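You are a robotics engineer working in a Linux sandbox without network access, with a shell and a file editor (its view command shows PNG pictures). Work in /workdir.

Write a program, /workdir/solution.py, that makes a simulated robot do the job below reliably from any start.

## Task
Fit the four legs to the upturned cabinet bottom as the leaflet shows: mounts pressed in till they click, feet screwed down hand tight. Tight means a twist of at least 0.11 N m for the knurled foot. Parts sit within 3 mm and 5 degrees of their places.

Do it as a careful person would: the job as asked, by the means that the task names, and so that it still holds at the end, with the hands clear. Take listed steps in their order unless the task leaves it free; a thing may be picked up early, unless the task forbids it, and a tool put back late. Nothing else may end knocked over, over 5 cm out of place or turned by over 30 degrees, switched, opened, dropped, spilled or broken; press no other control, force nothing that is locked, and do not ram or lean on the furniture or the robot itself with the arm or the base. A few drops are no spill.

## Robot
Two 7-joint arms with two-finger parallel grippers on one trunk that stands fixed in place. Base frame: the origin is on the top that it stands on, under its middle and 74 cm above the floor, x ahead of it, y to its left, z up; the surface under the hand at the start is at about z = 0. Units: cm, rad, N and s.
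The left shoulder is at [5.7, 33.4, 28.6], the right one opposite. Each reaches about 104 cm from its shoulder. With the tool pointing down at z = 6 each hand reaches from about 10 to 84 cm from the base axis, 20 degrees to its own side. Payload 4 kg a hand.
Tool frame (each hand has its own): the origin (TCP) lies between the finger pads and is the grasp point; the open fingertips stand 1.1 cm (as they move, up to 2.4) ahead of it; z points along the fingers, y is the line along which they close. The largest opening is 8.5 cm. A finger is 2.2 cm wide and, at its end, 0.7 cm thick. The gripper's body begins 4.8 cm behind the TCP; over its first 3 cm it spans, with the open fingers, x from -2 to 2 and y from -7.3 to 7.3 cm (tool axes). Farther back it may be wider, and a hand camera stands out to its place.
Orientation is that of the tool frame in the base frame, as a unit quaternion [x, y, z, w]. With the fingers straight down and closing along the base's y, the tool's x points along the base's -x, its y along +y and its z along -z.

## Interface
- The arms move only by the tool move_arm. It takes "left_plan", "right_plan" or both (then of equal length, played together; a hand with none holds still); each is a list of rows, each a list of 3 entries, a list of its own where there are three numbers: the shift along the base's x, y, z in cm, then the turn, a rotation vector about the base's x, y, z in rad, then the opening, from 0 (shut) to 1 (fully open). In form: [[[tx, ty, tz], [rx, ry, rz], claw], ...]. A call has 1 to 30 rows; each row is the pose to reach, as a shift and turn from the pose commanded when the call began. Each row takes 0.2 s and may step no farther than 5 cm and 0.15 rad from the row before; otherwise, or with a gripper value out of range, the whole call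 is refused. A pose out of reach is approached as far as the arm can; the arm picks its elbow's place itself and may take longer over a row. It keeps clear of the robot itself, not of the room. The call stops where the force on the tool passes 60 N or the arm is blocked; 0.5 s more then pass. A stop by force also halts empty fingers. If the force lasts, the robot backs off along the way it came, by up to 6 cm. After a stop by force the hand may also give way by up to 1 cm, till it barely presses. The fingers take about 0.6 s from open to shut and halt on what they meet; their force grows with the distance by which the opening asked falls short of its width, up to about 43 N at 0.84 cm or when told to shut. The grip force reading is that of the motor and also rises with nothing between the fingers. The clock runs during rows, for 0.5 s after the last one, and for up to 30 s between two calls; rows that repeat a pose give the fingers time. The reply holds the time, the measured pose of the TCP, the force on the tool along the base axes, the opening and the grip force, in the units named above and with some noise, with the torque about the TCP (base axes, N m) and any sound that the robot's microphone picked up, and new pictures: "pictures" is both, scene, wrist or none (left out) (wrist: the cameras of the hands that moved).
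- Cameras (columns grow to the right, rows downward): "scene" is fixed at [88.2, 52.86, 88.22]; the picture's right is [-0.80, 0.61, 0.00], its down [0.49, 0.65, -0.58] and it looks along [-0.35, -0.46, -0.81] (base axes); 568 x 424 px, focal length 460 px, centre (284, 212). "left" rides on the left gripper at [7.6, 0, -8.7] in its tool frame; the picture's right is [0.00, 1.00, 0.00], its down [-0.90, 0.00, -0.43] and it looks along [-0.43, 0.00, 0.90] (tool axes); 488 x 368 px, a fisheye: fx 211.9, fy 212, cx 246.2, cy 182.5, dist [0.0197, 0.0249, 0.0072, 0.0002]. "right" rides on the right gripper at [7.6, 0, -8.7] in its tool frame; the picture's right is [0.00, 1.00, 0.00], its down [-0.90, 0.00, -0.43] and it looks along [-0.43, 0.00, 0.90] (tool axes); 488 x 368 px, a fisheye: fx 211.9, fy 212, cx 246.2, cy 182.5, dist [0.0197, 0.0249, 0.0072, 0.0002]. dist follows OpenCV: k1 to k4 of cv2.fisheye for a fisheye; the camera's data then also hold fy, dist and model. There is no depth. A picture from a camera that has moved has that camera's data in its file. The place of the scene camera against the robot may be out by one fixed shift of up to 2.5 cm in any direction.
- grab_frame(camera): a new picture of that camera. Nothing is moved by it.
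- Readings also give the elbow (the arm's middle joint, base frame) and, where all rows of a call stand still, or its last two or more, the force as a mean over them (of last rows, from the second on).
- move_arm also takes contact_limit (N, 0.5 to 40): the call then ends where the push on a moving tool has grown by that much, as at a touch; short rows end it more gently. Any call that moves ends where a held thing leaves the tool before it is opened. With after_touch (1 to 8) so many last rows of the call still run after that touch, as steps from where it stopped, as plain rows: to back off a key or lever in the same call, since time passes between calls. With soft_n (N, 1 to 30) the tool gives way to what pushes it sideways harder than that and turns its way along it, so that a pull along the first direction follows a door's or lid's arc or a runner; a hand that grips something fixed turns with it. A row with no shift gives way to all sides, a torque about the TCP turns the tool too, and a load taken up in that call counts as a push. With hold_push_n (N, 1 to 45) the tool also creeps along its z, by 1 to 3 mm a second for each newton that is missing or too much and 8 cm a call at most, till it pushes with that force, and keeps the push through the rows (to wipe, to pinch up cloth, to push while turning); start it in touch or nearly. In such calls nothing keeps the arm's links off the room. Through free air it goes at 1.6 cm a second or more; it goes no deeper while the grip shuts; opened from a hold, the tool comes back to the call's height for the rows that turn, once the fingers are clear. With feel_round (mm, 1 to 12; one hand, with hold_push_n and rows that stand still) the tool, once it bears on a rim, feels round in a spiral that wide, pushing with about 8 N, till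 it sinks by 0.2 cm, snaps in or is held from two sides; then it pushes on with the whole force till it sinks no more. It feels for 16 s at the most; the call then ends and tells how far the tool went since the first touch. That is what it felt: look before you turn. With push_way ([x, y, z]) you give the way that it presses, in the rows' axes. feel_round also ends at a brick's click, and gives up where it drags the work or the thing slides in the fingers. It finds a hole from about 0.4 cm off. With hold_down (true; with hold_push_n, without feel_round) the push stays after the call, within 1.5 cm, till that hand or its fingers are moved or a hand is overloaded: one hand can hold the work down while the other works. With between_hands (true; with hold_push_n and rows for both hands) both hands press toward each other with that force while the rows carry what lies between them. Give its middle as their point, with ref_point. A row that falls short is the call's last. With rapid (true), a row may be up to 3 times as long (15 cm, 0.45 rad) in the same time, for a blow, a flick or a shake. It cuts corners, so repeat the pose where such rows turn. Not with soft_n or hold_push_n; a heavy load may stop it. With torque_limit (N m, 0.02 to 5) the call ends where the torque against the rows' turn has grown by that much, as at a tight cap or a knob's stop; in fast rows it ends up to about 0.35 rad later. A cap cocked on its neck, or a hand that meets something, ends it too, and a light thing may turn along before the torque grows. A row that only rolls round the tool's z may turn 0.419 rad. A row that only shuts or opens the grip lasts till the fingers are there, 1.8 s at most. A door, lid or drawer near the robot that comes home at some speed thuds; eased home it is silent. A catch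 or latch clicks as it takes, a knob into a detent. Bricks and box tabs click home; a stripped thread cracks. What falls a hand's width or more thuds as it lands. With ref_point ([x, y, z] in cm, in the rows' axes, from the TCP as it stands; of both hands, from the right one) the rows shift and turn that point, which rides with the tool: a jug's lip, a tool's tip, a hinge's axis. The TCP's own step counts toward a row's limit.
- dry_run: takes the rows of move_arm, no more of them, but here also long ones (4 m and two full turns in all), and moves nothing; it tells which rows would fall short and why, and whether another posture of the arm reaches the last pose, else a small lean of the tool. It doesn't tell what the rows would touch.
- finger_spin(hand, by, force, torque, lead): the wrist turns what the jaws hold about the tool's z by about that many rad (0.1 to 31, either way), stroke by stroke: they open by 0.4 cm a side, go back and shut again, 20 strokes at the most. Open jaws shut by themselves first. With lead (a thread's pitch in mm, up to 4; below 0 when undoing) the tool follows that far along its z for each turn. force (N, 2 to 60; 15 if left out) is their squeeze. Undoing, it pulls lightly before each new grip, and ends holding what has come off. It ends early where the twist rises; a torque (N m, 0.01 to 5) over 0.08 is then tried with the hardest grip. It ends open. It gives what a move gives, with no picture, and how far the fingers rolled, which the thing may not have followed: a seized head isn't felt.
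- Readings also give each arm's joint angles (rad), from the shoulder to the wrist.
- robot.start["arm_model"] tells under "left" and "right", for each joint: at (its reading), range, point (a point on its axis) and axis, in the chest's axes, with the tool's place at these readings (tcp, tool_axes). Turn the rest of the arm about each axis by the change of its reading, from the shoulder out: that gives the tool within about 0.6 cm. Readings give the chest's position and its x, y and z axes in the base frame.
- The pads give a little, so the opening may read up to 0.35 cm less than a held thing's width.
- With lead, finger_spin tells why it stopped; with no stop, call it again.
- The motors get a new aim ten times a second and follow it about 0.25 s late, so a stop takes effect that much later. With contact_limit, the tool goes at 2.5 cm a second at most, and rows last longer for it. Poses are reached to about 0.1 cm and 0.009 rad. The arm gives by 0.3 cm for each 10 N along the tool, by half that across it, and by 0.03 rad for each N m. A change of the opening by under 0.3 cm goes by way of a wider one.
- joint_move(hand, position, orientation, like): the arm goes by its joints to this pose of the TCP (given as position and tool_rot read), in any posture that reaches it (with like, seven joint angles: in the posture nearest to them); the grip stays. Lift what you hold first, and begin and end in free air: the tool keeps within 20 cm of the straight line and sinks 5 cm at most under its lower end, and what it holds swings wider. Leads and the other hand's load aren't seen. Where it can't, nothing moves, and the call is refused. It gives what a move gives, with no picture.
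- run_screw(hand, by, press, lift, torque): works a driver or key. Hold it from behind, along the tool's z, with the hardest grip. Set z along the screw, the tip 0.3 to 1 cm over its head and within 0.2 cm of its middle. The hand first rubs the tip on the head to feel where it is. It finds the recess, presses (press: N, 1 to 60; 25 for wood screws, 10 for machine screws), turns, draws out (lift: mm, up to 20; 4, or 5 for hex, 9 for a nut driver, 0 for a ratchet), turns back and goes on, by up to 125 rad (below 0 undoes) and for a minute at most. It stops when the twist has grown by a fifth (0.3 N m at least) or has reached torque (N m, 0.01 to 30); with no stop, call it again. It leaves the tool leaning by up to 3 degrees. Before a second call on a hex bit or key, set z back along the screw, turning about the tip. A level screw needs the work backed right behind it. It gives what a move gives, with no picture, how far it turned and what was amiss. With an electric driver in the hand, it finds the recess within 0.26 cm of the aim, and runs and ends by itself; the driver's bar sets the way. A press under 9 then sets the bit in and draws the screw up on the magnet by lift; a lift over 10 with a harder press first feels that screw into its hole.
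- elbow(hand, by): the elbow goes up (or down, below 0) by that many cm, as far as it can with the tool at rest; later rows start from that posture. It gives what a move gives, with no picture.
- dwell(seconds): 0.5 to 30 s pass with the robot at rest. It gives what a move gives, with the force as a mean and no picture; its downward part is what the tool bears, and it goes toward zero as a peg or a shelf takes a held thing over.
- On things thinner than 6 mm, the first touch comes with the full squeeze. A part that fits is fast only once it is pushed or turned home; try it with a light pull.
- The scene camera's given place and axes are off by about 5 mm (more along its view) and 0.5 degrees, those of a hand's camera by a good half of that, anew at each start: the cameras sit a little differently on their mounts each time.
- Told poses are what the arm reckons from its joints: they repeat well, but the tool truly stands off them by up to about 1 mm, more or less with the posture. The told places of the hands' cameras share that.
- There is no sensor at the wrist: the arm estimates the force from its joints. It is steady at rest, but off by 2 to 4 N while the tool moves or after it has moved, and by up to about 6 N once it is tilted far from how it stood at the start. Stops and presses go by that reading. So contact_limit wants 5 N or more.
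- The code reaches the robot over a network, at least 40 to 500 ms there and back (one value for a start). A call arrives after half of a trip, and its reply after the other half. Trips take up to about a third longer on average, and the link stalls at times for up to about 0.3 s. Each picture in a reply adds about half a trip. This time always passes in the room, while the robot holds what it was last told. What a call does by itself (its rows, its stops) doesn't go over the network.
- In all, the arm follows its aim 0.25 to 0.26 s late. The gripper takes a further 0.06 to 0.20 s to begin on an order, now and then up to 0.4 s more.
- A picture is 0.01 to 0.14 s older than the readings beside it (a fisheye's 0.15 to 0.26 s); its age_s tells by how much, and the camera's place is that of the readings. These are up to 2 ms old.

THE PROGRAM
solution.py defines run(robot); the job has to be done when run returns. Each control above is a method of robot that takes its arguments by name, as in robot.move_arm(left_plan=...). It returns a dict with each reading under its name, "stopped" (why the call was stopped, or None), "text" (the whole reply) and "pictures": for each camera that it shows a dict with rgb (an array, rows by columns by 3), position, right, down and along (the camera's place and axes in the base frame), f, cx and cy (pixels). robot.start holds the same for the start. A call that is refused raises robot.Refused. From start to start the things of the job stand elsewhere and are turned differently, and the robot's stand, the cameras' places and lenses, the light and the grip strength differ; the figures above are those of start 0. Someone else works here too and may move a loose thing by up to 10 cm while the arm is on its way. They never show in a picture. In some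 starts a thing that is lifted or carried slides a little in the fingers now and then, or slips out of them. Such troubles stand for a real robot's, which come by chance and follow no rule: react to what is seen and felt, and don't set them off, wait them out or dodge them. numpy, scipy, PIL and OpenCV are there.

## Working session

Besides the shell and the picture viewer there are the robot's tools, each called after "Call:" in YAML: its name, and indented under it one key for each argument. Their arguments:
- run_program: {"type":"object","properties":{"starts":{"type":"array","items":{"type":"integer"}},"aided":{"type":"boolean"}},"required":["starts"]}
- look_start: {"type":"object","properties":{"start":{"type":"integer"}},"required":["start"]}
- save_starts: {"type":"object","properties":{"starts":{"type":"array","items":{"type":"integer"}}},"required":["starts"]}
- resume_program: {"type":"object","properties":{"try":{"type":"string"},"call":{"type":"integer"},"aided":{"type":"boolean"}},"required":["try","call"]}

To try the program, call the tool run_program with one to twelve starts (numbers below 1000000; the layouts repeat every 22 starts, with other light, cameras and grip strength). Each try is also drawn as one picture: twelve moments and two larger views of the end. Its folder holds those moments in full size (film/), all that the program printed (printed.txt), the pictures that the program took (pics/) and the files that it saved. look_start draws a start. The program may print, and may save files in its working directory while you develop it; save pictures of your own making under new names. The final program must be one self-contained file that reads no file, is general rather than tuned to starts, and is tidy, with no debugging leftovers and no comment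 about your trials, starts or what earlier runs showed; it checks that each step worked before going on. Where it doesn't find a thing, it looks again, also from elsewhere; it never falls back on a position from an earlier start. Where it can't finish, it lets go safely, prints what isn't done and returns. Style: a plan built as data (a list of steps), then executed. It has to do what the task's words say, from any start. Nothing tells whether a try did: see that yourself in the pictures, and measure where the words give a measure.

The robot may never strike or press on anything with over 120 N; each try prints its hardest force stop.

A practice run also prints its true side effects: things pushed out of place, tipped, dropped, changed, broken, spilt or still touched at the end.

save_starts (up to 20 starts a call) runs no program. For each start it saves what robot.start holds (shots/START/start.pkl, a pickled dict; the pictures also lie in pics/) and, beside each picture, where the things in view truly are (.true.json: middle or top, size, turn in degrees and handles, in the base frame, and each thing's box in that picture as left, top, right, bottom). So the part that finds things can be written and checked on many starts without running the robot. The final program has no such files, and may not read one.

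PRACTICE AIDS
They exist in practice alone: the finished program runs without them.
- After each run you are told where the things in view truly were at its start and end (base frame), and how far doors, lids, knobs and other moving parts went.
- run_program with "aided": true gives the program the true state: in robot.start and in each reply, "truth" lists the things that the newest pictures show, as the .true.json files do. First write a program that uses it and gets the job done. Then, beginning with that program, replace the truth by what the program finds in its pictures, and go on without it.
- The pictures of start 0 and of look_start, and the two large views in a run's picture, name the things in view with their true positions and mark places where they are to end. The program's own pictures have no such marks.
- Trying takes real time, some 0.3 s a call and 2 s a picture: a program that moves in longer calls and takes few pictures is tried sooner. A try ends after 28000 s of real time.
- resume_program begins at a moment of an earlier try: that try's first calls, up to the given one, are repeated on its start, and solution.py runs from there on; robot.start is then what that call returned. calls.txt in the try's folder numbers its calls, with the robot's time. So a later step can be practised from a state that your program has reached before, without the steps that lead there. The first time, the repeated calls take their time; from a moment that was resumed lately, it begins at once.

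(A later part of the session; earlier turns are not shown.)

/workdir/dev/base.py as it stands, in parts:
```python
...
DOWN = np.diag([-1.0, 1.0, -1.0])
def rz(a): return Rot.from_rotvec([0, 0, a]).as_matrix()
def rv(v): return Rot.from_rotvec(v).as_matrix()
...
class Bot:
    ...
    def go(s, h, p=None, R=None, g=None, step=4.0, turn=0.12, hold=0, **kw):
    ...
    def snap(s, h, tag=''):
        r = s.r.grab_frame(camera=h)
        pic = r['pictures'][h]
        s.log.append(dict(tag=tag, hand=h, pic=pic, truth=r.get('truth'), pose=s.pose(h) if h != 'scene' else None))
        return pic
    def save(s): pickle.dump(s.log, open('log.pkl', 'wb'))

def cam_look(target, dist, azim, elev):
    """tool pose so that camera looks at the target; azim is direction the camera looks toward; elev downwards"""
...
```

Call:
run_program:
  starts: [12]
  aided: true

```text
start 12: the program ran to its end; ended at 50 s after 45 calls; force stops 0; side effects: none; picture: runs/004_start12/film.png
truly, at the start (base frame, cm): cabinet leg middle [63.2, 31.8, 5.2], turned -51.0 degrees; cabinet leg middle [43.1, 35.7, 5.2], turned -20.0 degrees; cabinet leg middle [37.6, 30.6, 5.2], turned 103.0 degrees; cabinet leg middle [69.3, 16.4, 5.2], turned 99.0 degrees; leg mount middle [31.5, -37.6, 2.0], turned 96.0 degrees; leg mount middle [70.2, -44.4, 2.4], turned 53.0 degrees; leg mount middle [73.5, -33.2, 2.4], turned 84.0 degrees; leg mount middle [54.4, -32.0, 3.1], turned 106.0 degrees; knurled foot middle [45.7, -39.1, 2.9], turned -162.0 degrees; knurled foot middle [60.3, -45.7, 2.9], turned 16.0 degrees; knurled foot middle [35.0, 22.1, 2.0], turned 8.0 degrees; knurled foot middle [53.3, 31.2, 2.9], turned 90.0 degrees; cabinet bottom panel middle [53.0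, -7.0, 1.8], turned 90.0 degrees; leg job board middle [53.5, -7.0, 1.9], turned 90.0 degrees; leg leaflet middle [22.2, -6.2, 13.3], turned 92.0 degrees; crew t-shirt middle [41.9, -66.7, 4.6], its own corners (two of the hem, then the upper outer ends) [[28.6, -67.1, 0.6], [42.7, -65.2, 0.5], [32.4, -76.9, 0.8], [33.9, -61.2, 0.5]], the middle of its top edge [55.2, -69.9, 1.3], 14% lying open
truly, at the end (base frame, cm): cabinet leg middle [63.2, 31.8, 5.2], turned -51.0 degrees; cabinet leg middle [43.1, 35.7, 5.2], turned -20.0 degrees; cabinet leg middle [37.6, 30.6, 5.2], turned 103.0 degrees; cabinet leg middle [69.3, 16.4, 5.2], turned 99.0 degrees; leg mount middle [31.5, -37.6, 2.0], turned 96.0 degrees; leg mount middle [70.2, -44.4, 2.4], turned 53.0 degrees; leg mount middle [73.5, -33.2, 2.4], turned 84.0 degrees; leg mount middle [54.4, -32.0, 3.1], turned 106.0 degrees; knurled foot middle [45.7, -39.1, 2.9], turned -162.0 degrees; knurled foot middle [60.3, -45.7, 2.9], turned 16.0 degrees; knurled foot middle [35.0, 22.1, 2.0], turned 8.0 degrees; knurled foot middle [53.3, 31.2, 2.9], turned 90.0 degrees; cabinet bottom panel middle [53.0, -7.0, 1.8], turned 90.0 degrees; leg job board middle [53.5, -7.0, 1.9], turned 90.0 degrees; crew t-shirt middle [41.9, -66.7, 4.6], its own corners (two of the hem, then the upper outer ends) [[28.6, -67.1, 0.6], [42.7, -65.2, 0.5], [32.4, -76.9, 0.8], [33.9, -61.2, 0.5]], the middle of its top edge [55.2, -69.9, 1.3], 14% lying open; washing tray middle [28.0, -68.5, 2.5], turned 90.0 degrees
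.3, -65.61, 41.6]
left joints allow a turn about the tool's z of: [1.571, -6.283]
chest position: [0.02, -0.0, 28.59]
chest axes: [[1.0, 0.0, 0.0], [0.0, 1.0, 0.0], [0.0, 0.0, 1.0]]
clock: 38.3
left_position: [63.22, 31.89, 13.48]
left_tool_rot: [-0.388, 0.922, 0.0, 0.001]
left_wrist_force: [0.8, 2.2, 1.3]
left_moment: [-0.34, 0.18, -0.08]
left_opening: 8.51
left_gripper_force: 0.0
left_joint angles: [-0.094, 0.784, -0.215, 1.272, 0.171, 1.101, 2.206]
left_elbow: [35.4, 36.31, 58.51]
right_position: [45.71, -39.1, 15.02]
right_tool_rot: [0.0, 1.0, 0.001, -0.001]
right_wrist_force: [-2.1, -0.2, -1.1]
right_moment: [0.03, -0.25, -0.02]
right_opening: 8.51
right_gripper_force: 0.0
right_joint angles: [-0.916, 1.271, -1.798, 1.866, 1.213, 1.689, 2.136]
right_elbow: [29.32, -65.6, 41.63]
left joints allow a turn about the tool's z of: [1.396, -6.109]
chest position: [0.02, -0.0, 28.59]
chest axes: [[1.0, 0.0, 0.0], [0.0, 1.0, 0.0], [0.0, 0.0, 1.0]]
clock: 43.2
left_position: [53.27, 31.23, 12.95]
left_tool_rot: [-0.002, 1.0, 0.002, -0.001]
left_wrist_force: [1.1, 1.5, 1.9]
left_moment: [-0.21, 0.3, -0.02]
left_opening: 8.51
left_gripper_force: 0.1
left_joint angles: [-0.227, 0.623, -0.41, 1.665, 0.3, 0.92, 2.84]
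left_elbow: [29.59, 39.1, 62.91]
right_position: [45.7, -39.11, 15.02]
right_tool_rot: [0.0, 1.0, 0.001, -0.001]
right_wrist_force: [-2.0, 0.2, -1.4]
right_moment: [0.01, -0.23, -0.07]
right_opening: 8.51
right_gripper_force: 0.1
right_joint angles: [-0.916, 1.271, -1.798, 1.866, 1.213, 1.689, 2.136]
right_elbow: [29.32, -65.6, 41.63]
left joints allow a turn about the tool's z of: [0.873, -6.283]
chest position: [0.02, -0.0, 28.59]
chest axes: [[1.0, 0.0, 0.0], [0.0, 1.0, 0.0], [0.0, 0.0, 1.0]]
clock: 48.9
left_position: [59.93, 4.95, 6.69]
left_tool_rot: [-0.003, 1.0, 0.004, -0.001]
left_wrist_force: [0.5, 2.2, -0.4]
left_moment: [-0.26, 0.2, -0.1]
left_opening: 8.51
left_gripper_force: 0.0
left_joint angles: [0.309, 0.972, -0.372, 1.157, 0.353, 1.077, 2.438]
left_elbow: [39.21, 23.0, 52.51]
right_position: [45.7, -39.11, 15.03]
right_tool_rot: [0.0, 1.0, 0.001, -0.001]
right_wrist_force: [-2.1, -0.3, -0.3]
right_moment: [0.08, -0.19, 0.0]
right_opening: 8.51
right_gripper_force: 0.1
right_joint angles: [-0.918, 1.269, -1.798, 1.866, 1.213, 1.689, 2.136]
right_elbow: [29.31, -65.61, 41.71]
left joints allow a turn about the tool's z of: [0.873, -6.283]
chest position: [0.02, -0.0, 28.59]
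chest axes: [[1.0, 0.0, 0.0], [0.0, 1.0, 0.0], [0.0, 0.0, 1.0]]
```

```bash
cd /workdir && ls -R runs/004_start12 | head -70; head -c 6000 runs/004_start12/printed.txt; cat runs/004_start12/calls.txt | head -20
cat > dev/mont.py <<'EOF'
import sys, pickle, numpy as np
from PIL import Image, ImageDraw
def mont(ims, out, cols=3, scale=1.0, labels=None):
    ims=[Image.fromarray(i) if isinstance(i,np.ndarray) else i for i in ims]
    ims=[i.resize((int(i.width*scale),int(i.height*scale)),Image.LANCZOS) for i in ims]
    w=max(i.width for i in ims); h=max(i.height for i in ims)
    W=Image.new('RGB',(w*cols,h*((len(ims)+cols-1)//cols)))
    for k,i in enumerate(ims):
        W.paste(i,((k%cols)*w,(k//cols)*h))
        ImageDraw.Draw(W).text(((k%cols)*w+3,(k//cols)*h+3), str(labels[k]) if labels else str(k), fill=(255,255,0))
    W.save(out)
if __name__=='__main__':
    L=pickle.load(open(sys.argv[1],'rb'))
    mont([l['pic']['rgb'] for l in L],'v/a.png',4,1.0,[f"{k} {l['tag']}" for k,l in enumerate(L)])
EOF
python3 dev/mont.py runs/004_start12/log.pkl
```

```text
runs/004_start12:
calls.txt
film
film.png
log.pkl
pics
printed.txt
solution.py

runs/004_start12/film:
00_0s.png
01_7s.png
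02_12s.png
03_12s.png
04_18s.png
05_24s.png
06_29s.png
07_35s.png
08_42s.png
09_42s.png
10_47s.png
11_50s.png

runs/004_start12/pics:
000_left.json
000_left.png
000_right.json
000_right.png
000_scene.json
000_scene.png
001_right.json
001_right.png
004_right.json
004_right.png
009_right.json
009_right.png
014_right.json
014_right.png
018_right.json
018_right.png
023_right.json
023_right.png
028_right.json
028_right.png
033_right.json
033_right.png
037_left.json
037_left.png
042_left.json
042_left.png
047_left.json
047_left.png
052_left.json
052_left.png
dict_keys(['stopped', 'text', 'clock', 'left_position', 'left_tool_rot', 'left_wrist_force', 'left_moment', 'left_opening', 'left_gripper_force', 'left_joint angles', 'left_elbow', 'right_position', 'right_tool_rot', 'right_wrist_force', 'right_moment', 'right_opening', 'right_gripper_force', 'right_joint angles', 'right_elbow', 'chest position', 'chest axes', 'truth', 'pictures', 'arm_model'])
[{'name': 'cabinet leg', 'centre': [63.2, 31.8, 5.2], 'size': [3.4, 3.4, 8.5], 'yaw': -51.0, 'tilt': 0, 'foot_top_z': [0.9, 9.4]}, {'name': 'cabinet leg', 'centre': [43.1, 35.7, 5.2], 'size': [3.4, 3.4, 8.5], 'yaw': -20.0, 'tilt': 0, 'foot_top_z': [0.9, 9.4]}, {'name': 'cabinet leg', 'centre': [37.6, 30.6, 5.2], 'size': [3.4, 3.4, 8.5], 'yaw': 103.0, 'tilt': 0, 'foot_top_z': [0.9, 9.4]}, {'name': 'cabinet leg', 'centre': [69.3, 16.4, 5.2], 'size': [3.4, 3.4, 8.5], 'yaw': 99.0, 'tilt': 0, 'foot_top_z': [0.9, 9.4]}, {'name': 'leg mount', 'centre': [31.5, -37.6, 2.0], 'size': [8.6, 5.0, 3.9], 'yaw': 96.0, 'tilt': 0, 'foot_top_z': [0.0, 3.9]}, {'name': 'leg mount', 'centre': [70.2, -44.4, 2.4], 'size': [8.6, 5.0, 3.9], 'yaw': 53.0, 'tilt': 8, 'foot_top_z': [-0.2, 5.1]}, {'name': 'leg mount', 'centre': [73.5, -33.2, 2.4], 'size': [8.6, 5.0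, 3.9], 'yaw': 84.0, 'tilt': 102, 'foot_top_z': [-0.5, 5.3]}, {'name': 'leg mount', 'centre': [54.4, -32.0, 3.1], 'size': [8.6, 5.0, 3.9], 'yaw': 106.0, 'tilt': 0, 'foot_top_z': [1.1, 5.0]}, {'name': 'knurled foot', 'centre': [45.7, -39.1, 2.9], 'size': [5.4, 5.4, 4.0], 'yaw': -162.0, 'tilt': 0, 'foot_top_z': [0.9, 4.9]}, {'name': 'knurled foot', 'centre': [60.3, -45.7, 2.9], 'size': [5.4, 5.4, 4.0], 'yaw': 16.0, 'tilt': 0, 'foot_top_z': [0.9, 4.9]}, {'name': 'knurled foot', 'centre': [35.0, 22.1, 2.0], 'size': [5.4, 5.4, 4.0], 'yaw': 8.0, 'tilt': 0, 'foot_top_z': [0.0, 4.0]}, {'name': 'knurled foot', 'centre': [53.3, 31.2, 2.9], 'size': [5.4, 5.4, 4.0], 'yaw': 90.0, 'tilt': 0, 'foot_top_z': [0.9, 4.9]}, {'name': 'cabinet bottom panel', 'centre': [53.0, -7.0, 1.8], 'size': [34.4, 27.0, 1.8], 'yaw': 90.0, 'tilt': 0, 'foot_top_z': [0.9, 2.7]}, {'name': 'leg job board', 'centre': [53.5, -7.0, 1.9], 'size': [88.0, 34.0, 3.7], 'yaw': 90.0, 'tilt': 0, 'foot_top_z': [0.0, 3.7]}, {'name': 'leg leaflet', 'centre': [22.2, -6.2, 13.3], 'size': [42.0, 19.3, 26.5], 'yaw': 92.0, 'tilt': 0, 'foot_top_z': [0.0, 26.5]}, {'name': 'crew t-shirt', 'centre': [41.9, -66.7, 4.6], 'corners': [[54.8, -70.9, 0.9], [48.5, -58.2, 6.5], [29.9, -61.9, 1.8], [34.9, -80.0, 0.8]], 'top_z': 15.2, 'own_corners': [[28.6, -67.1, 0.6], [42.7, -65.2, 0.5], [32.4, -76.9, 0.8], [33.9, -61.2, 0.5]], 'lies_open': 0.14, 'neck': [55.2, -69.9, 1.3]}]
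{'stopped': None, 'text': 'taken', 'taken': '', 'truth': [{'name': 'cabinet leg', 'centre': [63.2, 31.8, 5.2], 'size': [3.4, 3.4, 8.5], 'yaw': -51.0, 'tilt': 0, 'foot_top_z': [0.9, 9.4]}, {'name': 'cabinet leg', 'centre': [43.1, 35.7, 5.2], 'size': [3.4, 3.4, 8.5], 'yaw': -20.0, 'tilt': 0, 'foot_top_z': [0.9, 9.4]}, {'name': 'cabinet leg', 'centre': [37.6, 30.6, 5.2], 'size': [3.4, 3.4, 8.5], 'yaw': 103.0, 'tilt': 0, 'foot_top_z': [0.9, 9.4]}, {'name': 'cabinet leg', 'centre': [69.3, 16.4, 5.2], 'size': [3.4, 3.4, 8.5], 'yaw': 99.0, 'tilt': 0, 'foot_top_z': [0.9, 9.4]}, {'name': 'leg mount', 'centre': [31.5, -37.6, 2.0], 'size': [8.6, 5.0, 3.9], 'yaw': 96.0, 'tilt': 0, 'foot_top_z': [0.0, 3.9]}, {'name': 'leg mount', 'centre': [70.2, -44.4, 2.4], 'size': [8.6, 5.0, 3.9], 'yaw': 53.0, 'tilt': 8, 'foot_top_z': [-0.2, 5.1]}, {'name': 'leg mount', 'centre': [73.5, -33.2, 2.4], 'size': [8.6, 5.0, 3.9], 'yaw': 84.0, 'tilt': 102, 'foot_top_z': [-0.5, 5.3]}, {'name': 'leg mount', 'centre': [54.4, -32.0, 3.1], 'size': [8.6, 5.0, 3.9], 'yaw': 106.0, 'tilt': 0, 'foot_top_z': [1.1, 5.0]}, {'name': 'knurled foot', 'centre': [45.7, -39.1, 2.9], 'size': [5.4, 5.4, 4.0], 'yaw': -162.0, 'tilt': 0, 'foot_top_z': [0.9, 4.9]}, {'name': 'knurled foot', 'centre': [60.3, -45.7, 2.9], 'size': [5.4, 5.4, 4.0], 'yaw': 16.0, 'tilt': 0, 'foot_top_z': [0.9, 4.9]}, {'name': 'knurled foot', 'centre': [35.0, 22.1, 2.0], 'size': [5.4, 5.4, 4.0], 'yaw': 8.0, 'tilt': 0, 'foot_top_z': [0.0, 4.0]}, {'name': 'knurled foot', 'centre': [53.3, 31.2, 2.9], 'size': [5.4, 5.4, 4.0], 'yaw': 90.0, 'tilt': 0, 'foot_top_z': [0.9, 4.9]}, {'name': 'cabinet bottom panel', 'centre': [53.0, -7.0, 1.8], 'size': [34.4, 27.0, 1.8], 'yaw': 90.0, 'tilt': 0, 'foot_top_z': [0.9, 2.7]}, {'name': 'leg job board', 'centre': [53.5, -7.0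, 1.9], 'size': [88.0, 34.0, 3.7], 'yaw': 90.0, 'tilt': 0, 'foot_top_z': [0.0, 3.7]}, {'name': 'leg leaflet', 'centre': [22.2, -6.2, 13.3], 'size': [42.0, 19.3, 26.5], 'yaw': 92.0, 'tilt': 0, 'foot_top_z': [0.0, 26.5]}, {'name': 'crew t-shirt', 'centre': [41.9, -66.7, 4.6], 'corners': [[54.8, -70.9, 0.9], [48.5, -58.2, 6.5], [29.9, -61.9, 1.8], [34.9, -80.0, 0.8]], 'top_z': 15.2, 'own_corners': [[28.6, -67.1, 0.6], [42.7, -65.2, 0.5], [32.4, -76.9, 0.8], [33.9, -61.2, 0.5]], 'lies_open': 0.14, 'neck': [55.2, -69.9, 1.3]}]}
clock: 2.6
left_position: [45.1, 8.93, 26.0]
left_tool_rot: [0.0, 1.0, 0.0, 0.0]
left_wrist_force: [0.3, 0.6, 0.2]
left_moment: [-0.14, -0.01, -0.02]
left_opening: 8.51
left_gripper_force: 0.0
left_joint angles: [0.209, 0.449, -0.515, 1.499, 0.227, 1.253, 2.389]
left_elbow: [23.7, 29.89, 66.6]
right_position: [54.41, -32.05, 9.16]
right_tool_rot: [-0.001, 1.0, 0.0, -0.001]
right_wrist_force: [0.4, 0.2, -0.4]
right_moment: [0.09, 0.07, -0.07]
right_opening: 8.51
right_gripper_force: 0.1
right_joint angles: [-0.511, 0.876, -0.922, 1.653, 0.794, 1.031, 2.471]
right_elbow: [33.51, -49.31, 55.9]
right joints allow a turn about the tool's z of: [6.283, -0.873]
chest position: [0.02, -0.0, 28.59]
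chest axes: [[1.0, 0.0, 0.0], [0.0, 1.0, 0.0], [0.0, 0.0, 1.0]]
clock: 7.5
left_position: [45.1, 8.93, 25.99]
left_tool_rot: [0.0, 1.0, 0.0, 0.0]
left_wrist_force: [0.2, 0.7, 0.3]
left_moment: [-0.01, -0.06, -0.05]
left_opening: 8.51
left_gripper_force: 0.1
left_joint angles: [0.209, 0.449, -0.1 0.1 s grab_frame
2 1.4 s move_arm
3 2.6 s move_arm
4 2.7 s grab_frame
5 3.8 s move_arm
6 6.8 s move_arm
7 7.5 s move_arm
8 7.6 s grab_frame
9 8.5 s move_arm
10 10.9 s move_arm
11 12.1 s move_arm
12 12.2 s grab_frame
13 13.3 s move_arm
14 15.5 s move_arm
15 16.7 s move_arm
16 16.8 s grab_frame
17 17.9 s move_arm
18 20.1 s move_arm
19 21.2 s move_arm
20 21.3 s grab_frame
```

View /workdir/v/a.png

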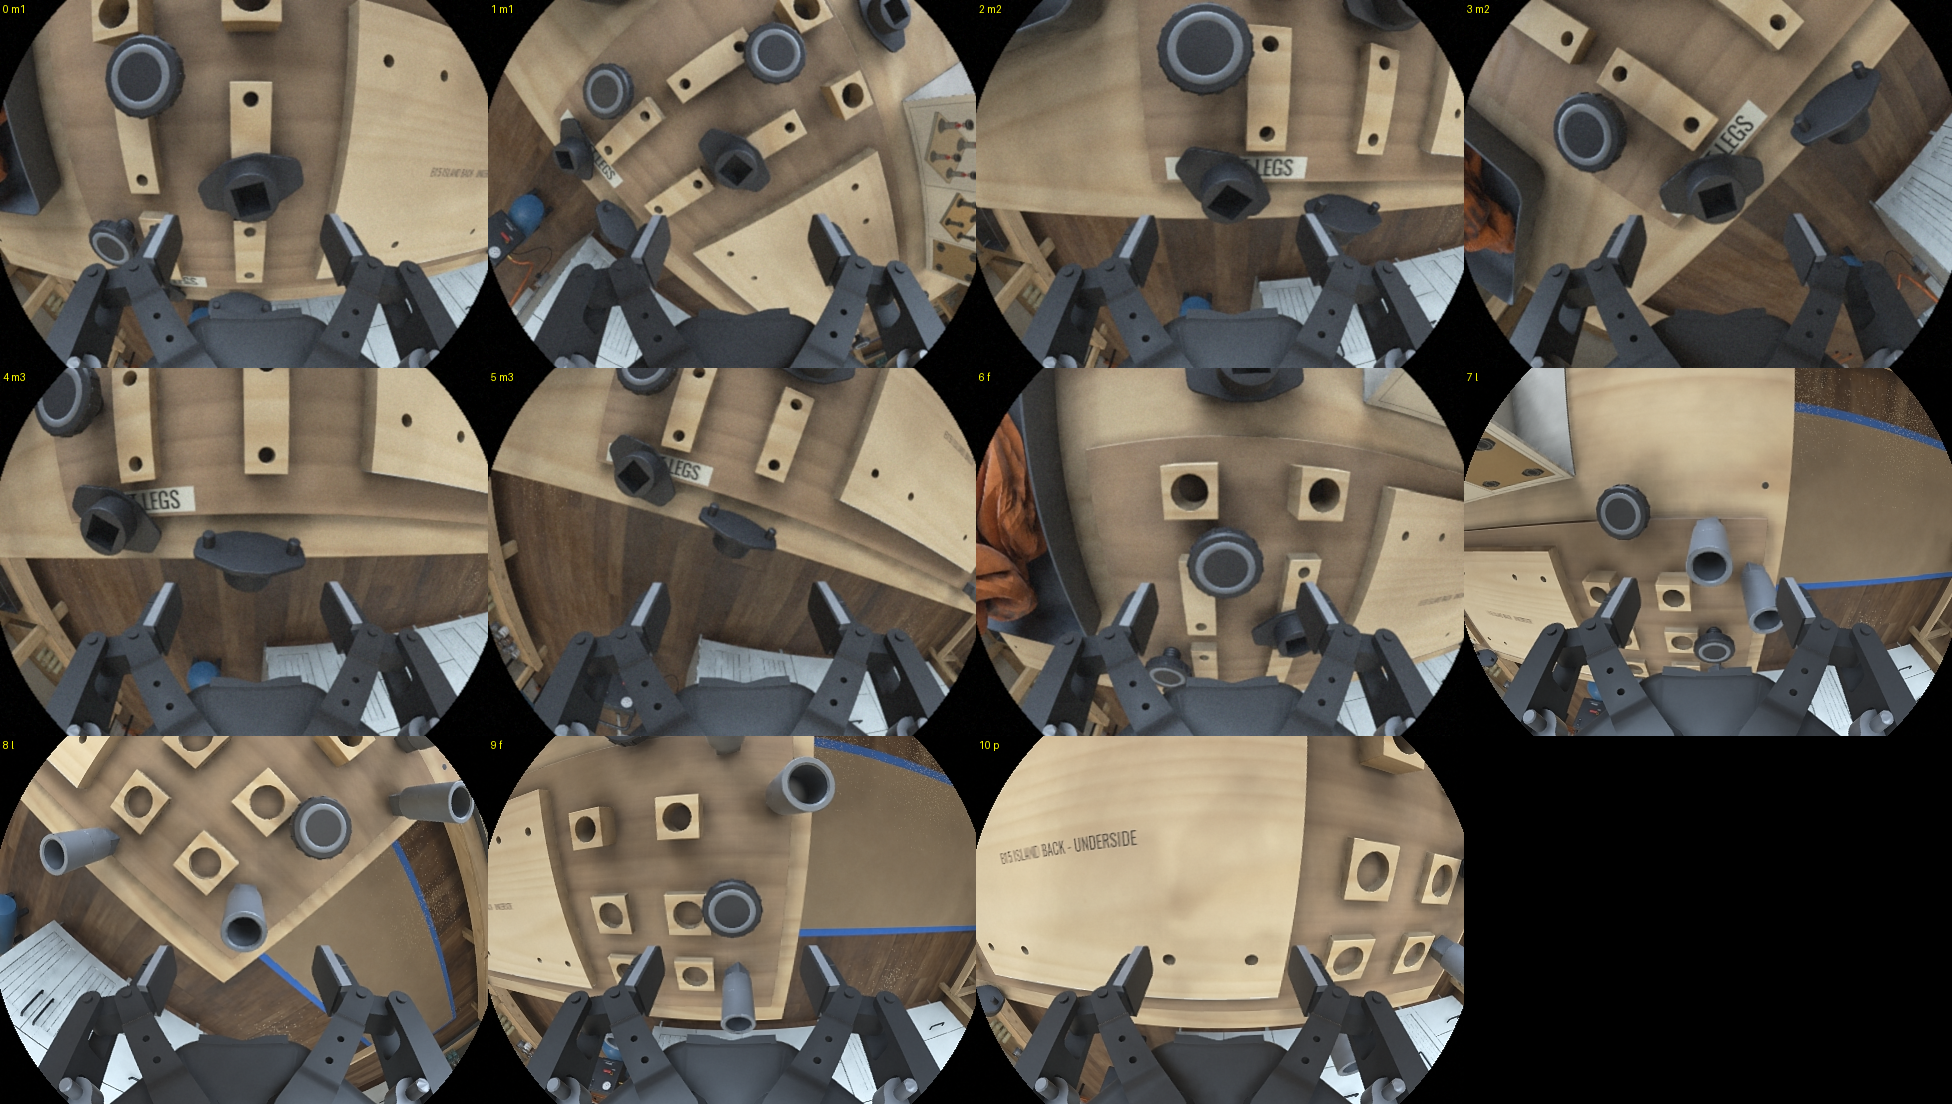

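```bash
cd /workdir && python3 -c "
import sys; sys.path.insert(0,'dev')
from mont import *
L=pickle.load(open('runs/004_start12/log.pkl','rb'))
cr=[(0,252,188),(1,247,160),(2,245,185),(3,247,188),(4,250,190),(5,250,165),(6,250,195),(7,265,200),(8,75,115),(8,243,180),(9,250,260),(8,435,70)]
ims=[]
for k,x,y in cr:
    ims.append(Image.fromarray(L[k]['pic']['rgb']).crop((x-60,y-60,x+60,y+60)).point(lambda v:int(255*(v/255)**0.6)))
mont(ims,'v/a.png',4,4.0)
"
```

```text
(no output)
```

View /workdir/v/a.png

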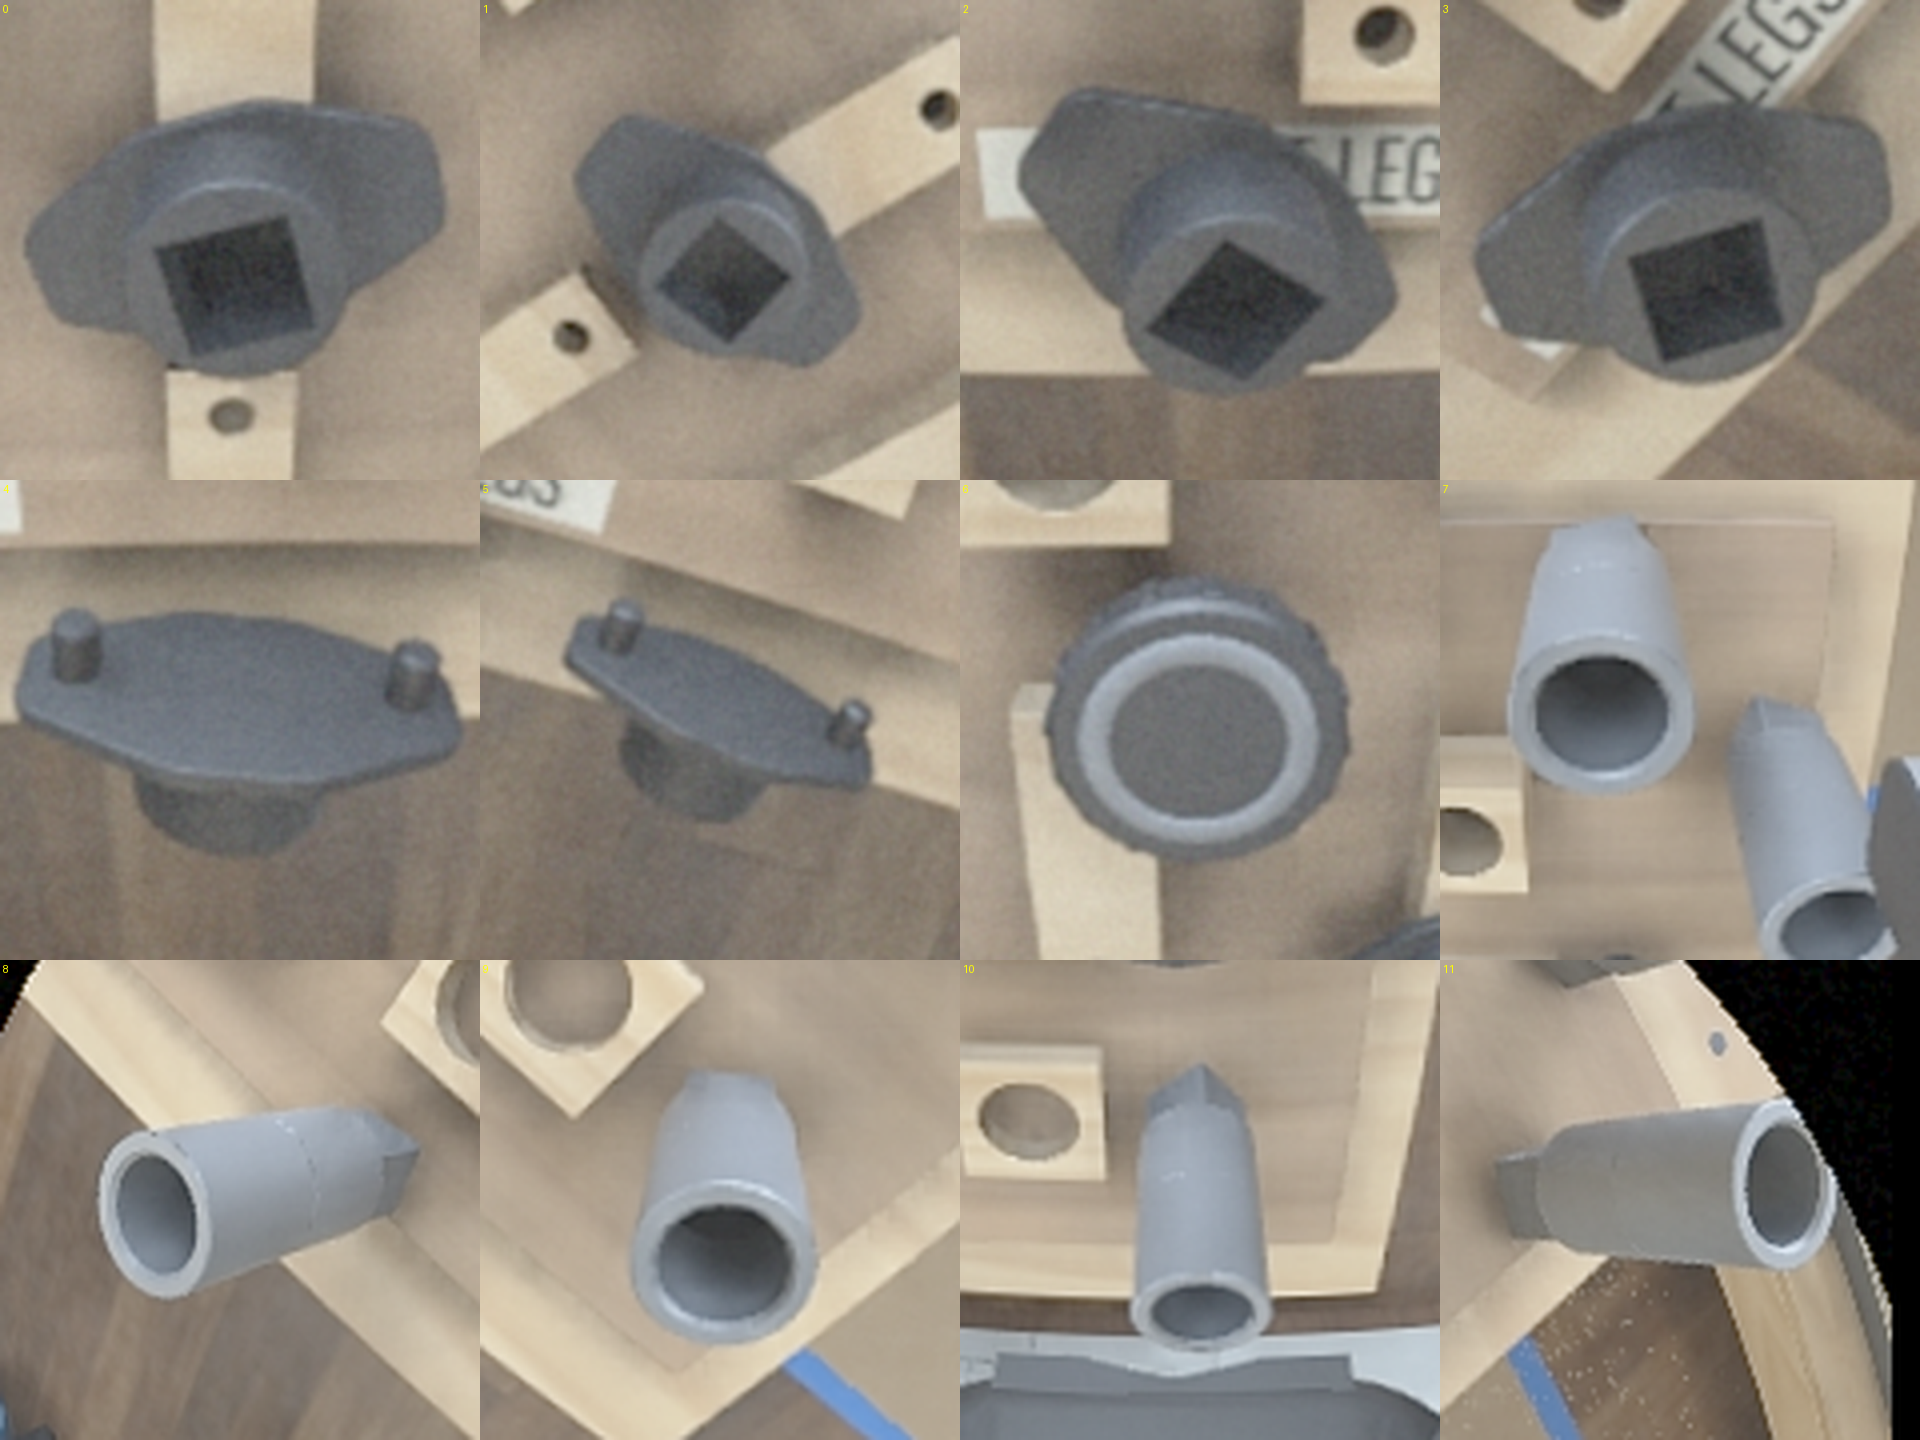

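```bash
cd /workdir && cat > dev/e2.py <<'EOF'
def run(robot):
    b = Bot(robot)
    c = np.array([53, 3, 2.7])
    b.go('left', [45, 40, 32])
    for h, sg in (('right', 1), ('left', -1)):
        for dx, dy, z, az, tx, ty in [(0,0,20,0,0,0), (6,0,22,0,0,0.35), (0,-3*sg,18,1.2*sg,0,0), (0,0,18,2.2*sg,0,0), (0,0,18,-0.7*sg,0,0), (4,-3*sg,14,0,0.4*sg,0.2), (0,-10*sg,8,0,0,0), (10,-10*sg,9,0,0,0), (10,10*sg,9,0,0,0), (0,10*sg,9,0,0,0)]:
            R = rv([tx, ty, 0]) @ rz(az) @ DOWN
            b.go(h, c + [dx, dy, z], R, hold=2)
            b.snap(h, 'panel')
        b.go(h, [50, -30*sg, 25], DOWN)
    # side views of parts
    for tag, h, t, azs in [('mount', 'right', (69.9,-33.5,2.9), (0.0, 0.5)), ('mount', 'right', (71.0,-23.1,2.0), (0.0,)), ('mount', 'right', (51.4,-37.9,2.9), (-0.3,)), ('leg', 'left', (68.6,23.7,5.2), (-0.6,)),('leg', 'left', (47,46.4,5.2), (0,)), ('foot', 'left', (51,38.9,2.9), (0,))]:
        for az in azs:
          for el in (0.9, 0.6):
            p, R = cam_look(t, 24, az, el)
            print(tag, p)
            if p[2] < 10: p[2] = 13 if h == 'left' else 10
            b.go(h, p + [0,0,5], R); b.go(h, p, R, hold=2); b.snap(h, tag)
    b.save()
EOF
cat dev/base.py dev/e2.py > solution.py
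```

```text
(no output)
```

Call:
run_program:
  starts: [0]
  aided: true

```text
start 0: the program ran to its end; ended at 123 s after 85 calls; force stops 0; side effects: none; picture: runs/005_start0/film.png
truly, at the start (base frame, cm): cabinet leg middle [37.4, 31.0, 5.2], turned 36.0 degrees; cabinet leg middle [63.3, 30.8, 5.2], turned 87.0 degrees; cabinet leg middle [68.6, 23.7, 5.2], turned 92.0 degrees; cabinet leg middle [47.0, 46.4, 5.2], turned 87.0 degrees; leg mount middle [71.0, -23.1, 2.0], turned -89.0 degrees; leg mount middle [69.9, -33.5, 2.9], turned 85.0 degrees; leg mount middle [54.1, -27.4, 2.8], turned -12.0 degrees; leg mount middle [51.4, -37.9, 2.9], turned 1.0 degrees; knurled foot middle [40.5, -22.0, 3.1], turned 90.0 degrees; knurled foot middle [33.9, -26.8, 2.0], turned 0.0 degrees; knurled foot middle [51.0, 38.9, 2.9], turned -39.0 degrees; knurled foot middle [36.7, 41.5, 2.9], turned -62.0 degrees; cabinet bottom panel middle [53.0, 3.0, 1.8], turned 90.0 degrees; leg job board middle [53.5, 3.0, 1.9], turned 90.0 degrees; leg leaflet middle [20.5, 4.2, 13.3], turned 89.0 degrees
truly, at the end (base frame, cm): cabinet leg middle [37.4, 31.0, 5.2], turned 36.0 degrees; cabinet leg middle [63.3, 30.8, 5.2], turned 87.0 degrees; cabinet leg middle [68.6, 23.7, 5.2], turned 92.0 degrees; cabinet leg middle [47.0, 46.4, 5.2], turned 87.0 degrees; leg mount middle [71.0, -23.1, 2.0], turned -89.0 degrees; leg mount middle [69.9, -33.5, 2.9], turned 85.0 degrees; leg mount middle [54.1, -27.4, 2.8], turned -12.0 degrees; leg mount middle [51.4, -37.9, 2.9], turned 1.0 degrees; knurled foot middle [40.5, -22.0, 3.1], turned 90.0 degrees; knurled foot middle [33.9, -26.8, 2.0], turned 0.0 degrees; knurled foot middle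 [51.0, 38.9, 2.9], turned -39.0 degrees; knurled foot middle [36.7, 41.5, 2.9], turned -62.0 degrees; crew t-shirt middle [41.9, -56.7, 4.6], its own corners (two of the hem, then the upper outer ends) [[28.6, -57.1, 0.6], [42.7, -55.2, 0.5], [32.4, -66.9, 0.8], [33.9, -51.2, 0.5]], the middle of its top edge [55.2, -59.9, 1.3], 14% lying open; washing tray middle [28.0, -58.5, 2.5], turned 90.0 degrees; cabinet bottom panel middle [53.0, 3.0, 1.8], turned 90.0 degrees; crew t-shirt middle [14.1, -60.3, 4.6], its own corners (two of the hem, then the upper outer ends) [[27.4, -59.9, 0.6], [13.3, -61.8, 0.5], [23.6, -50.1, 0.8], [22.1, -65.8, 0.5]], the middle of its top edge [0.8, -57.1, 1.3], 14% lying open
mount [ 64.34015633 -33.5         14.92762718]
mount [ 61.0340716  -33.5         12.74738497]
mount [ 65.02077815 -36.16553104  14.92762718]
mount [ 62.11941584 -37.7505525   12.74738497]
mount [ 65.44015633 -23.1         14.02762718]
mount [ 62.1340716  -23.1         11.84738497]
mount [ 46.08847847 -36.25695385  14.92762718]
mount [ 42.93005509 -35.27993901  12.74738497]
leg [64.01126301 26.83932388 17.22762718]
leg [61.28263353 28.70607974 15.04738497]
leg [41.44015633 46.4        17.22762718]
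leg [38.1340716  46.4        15.04738497]
foot [45.44015633 38.9        14.92762718]
foot [42.1340716  38.9        12.74738497]
```

```bash
cd /workdir && python3 -c "
import sys; sys.path.insert(0,'dev')
from mont import *
L=pickle.load(open('runs/005_start0/log.pkl','rb'))
mont([l['pic']['rgb'] for l in L],'v/a.png',6,0.66)
"
```

```text
(no output)
```

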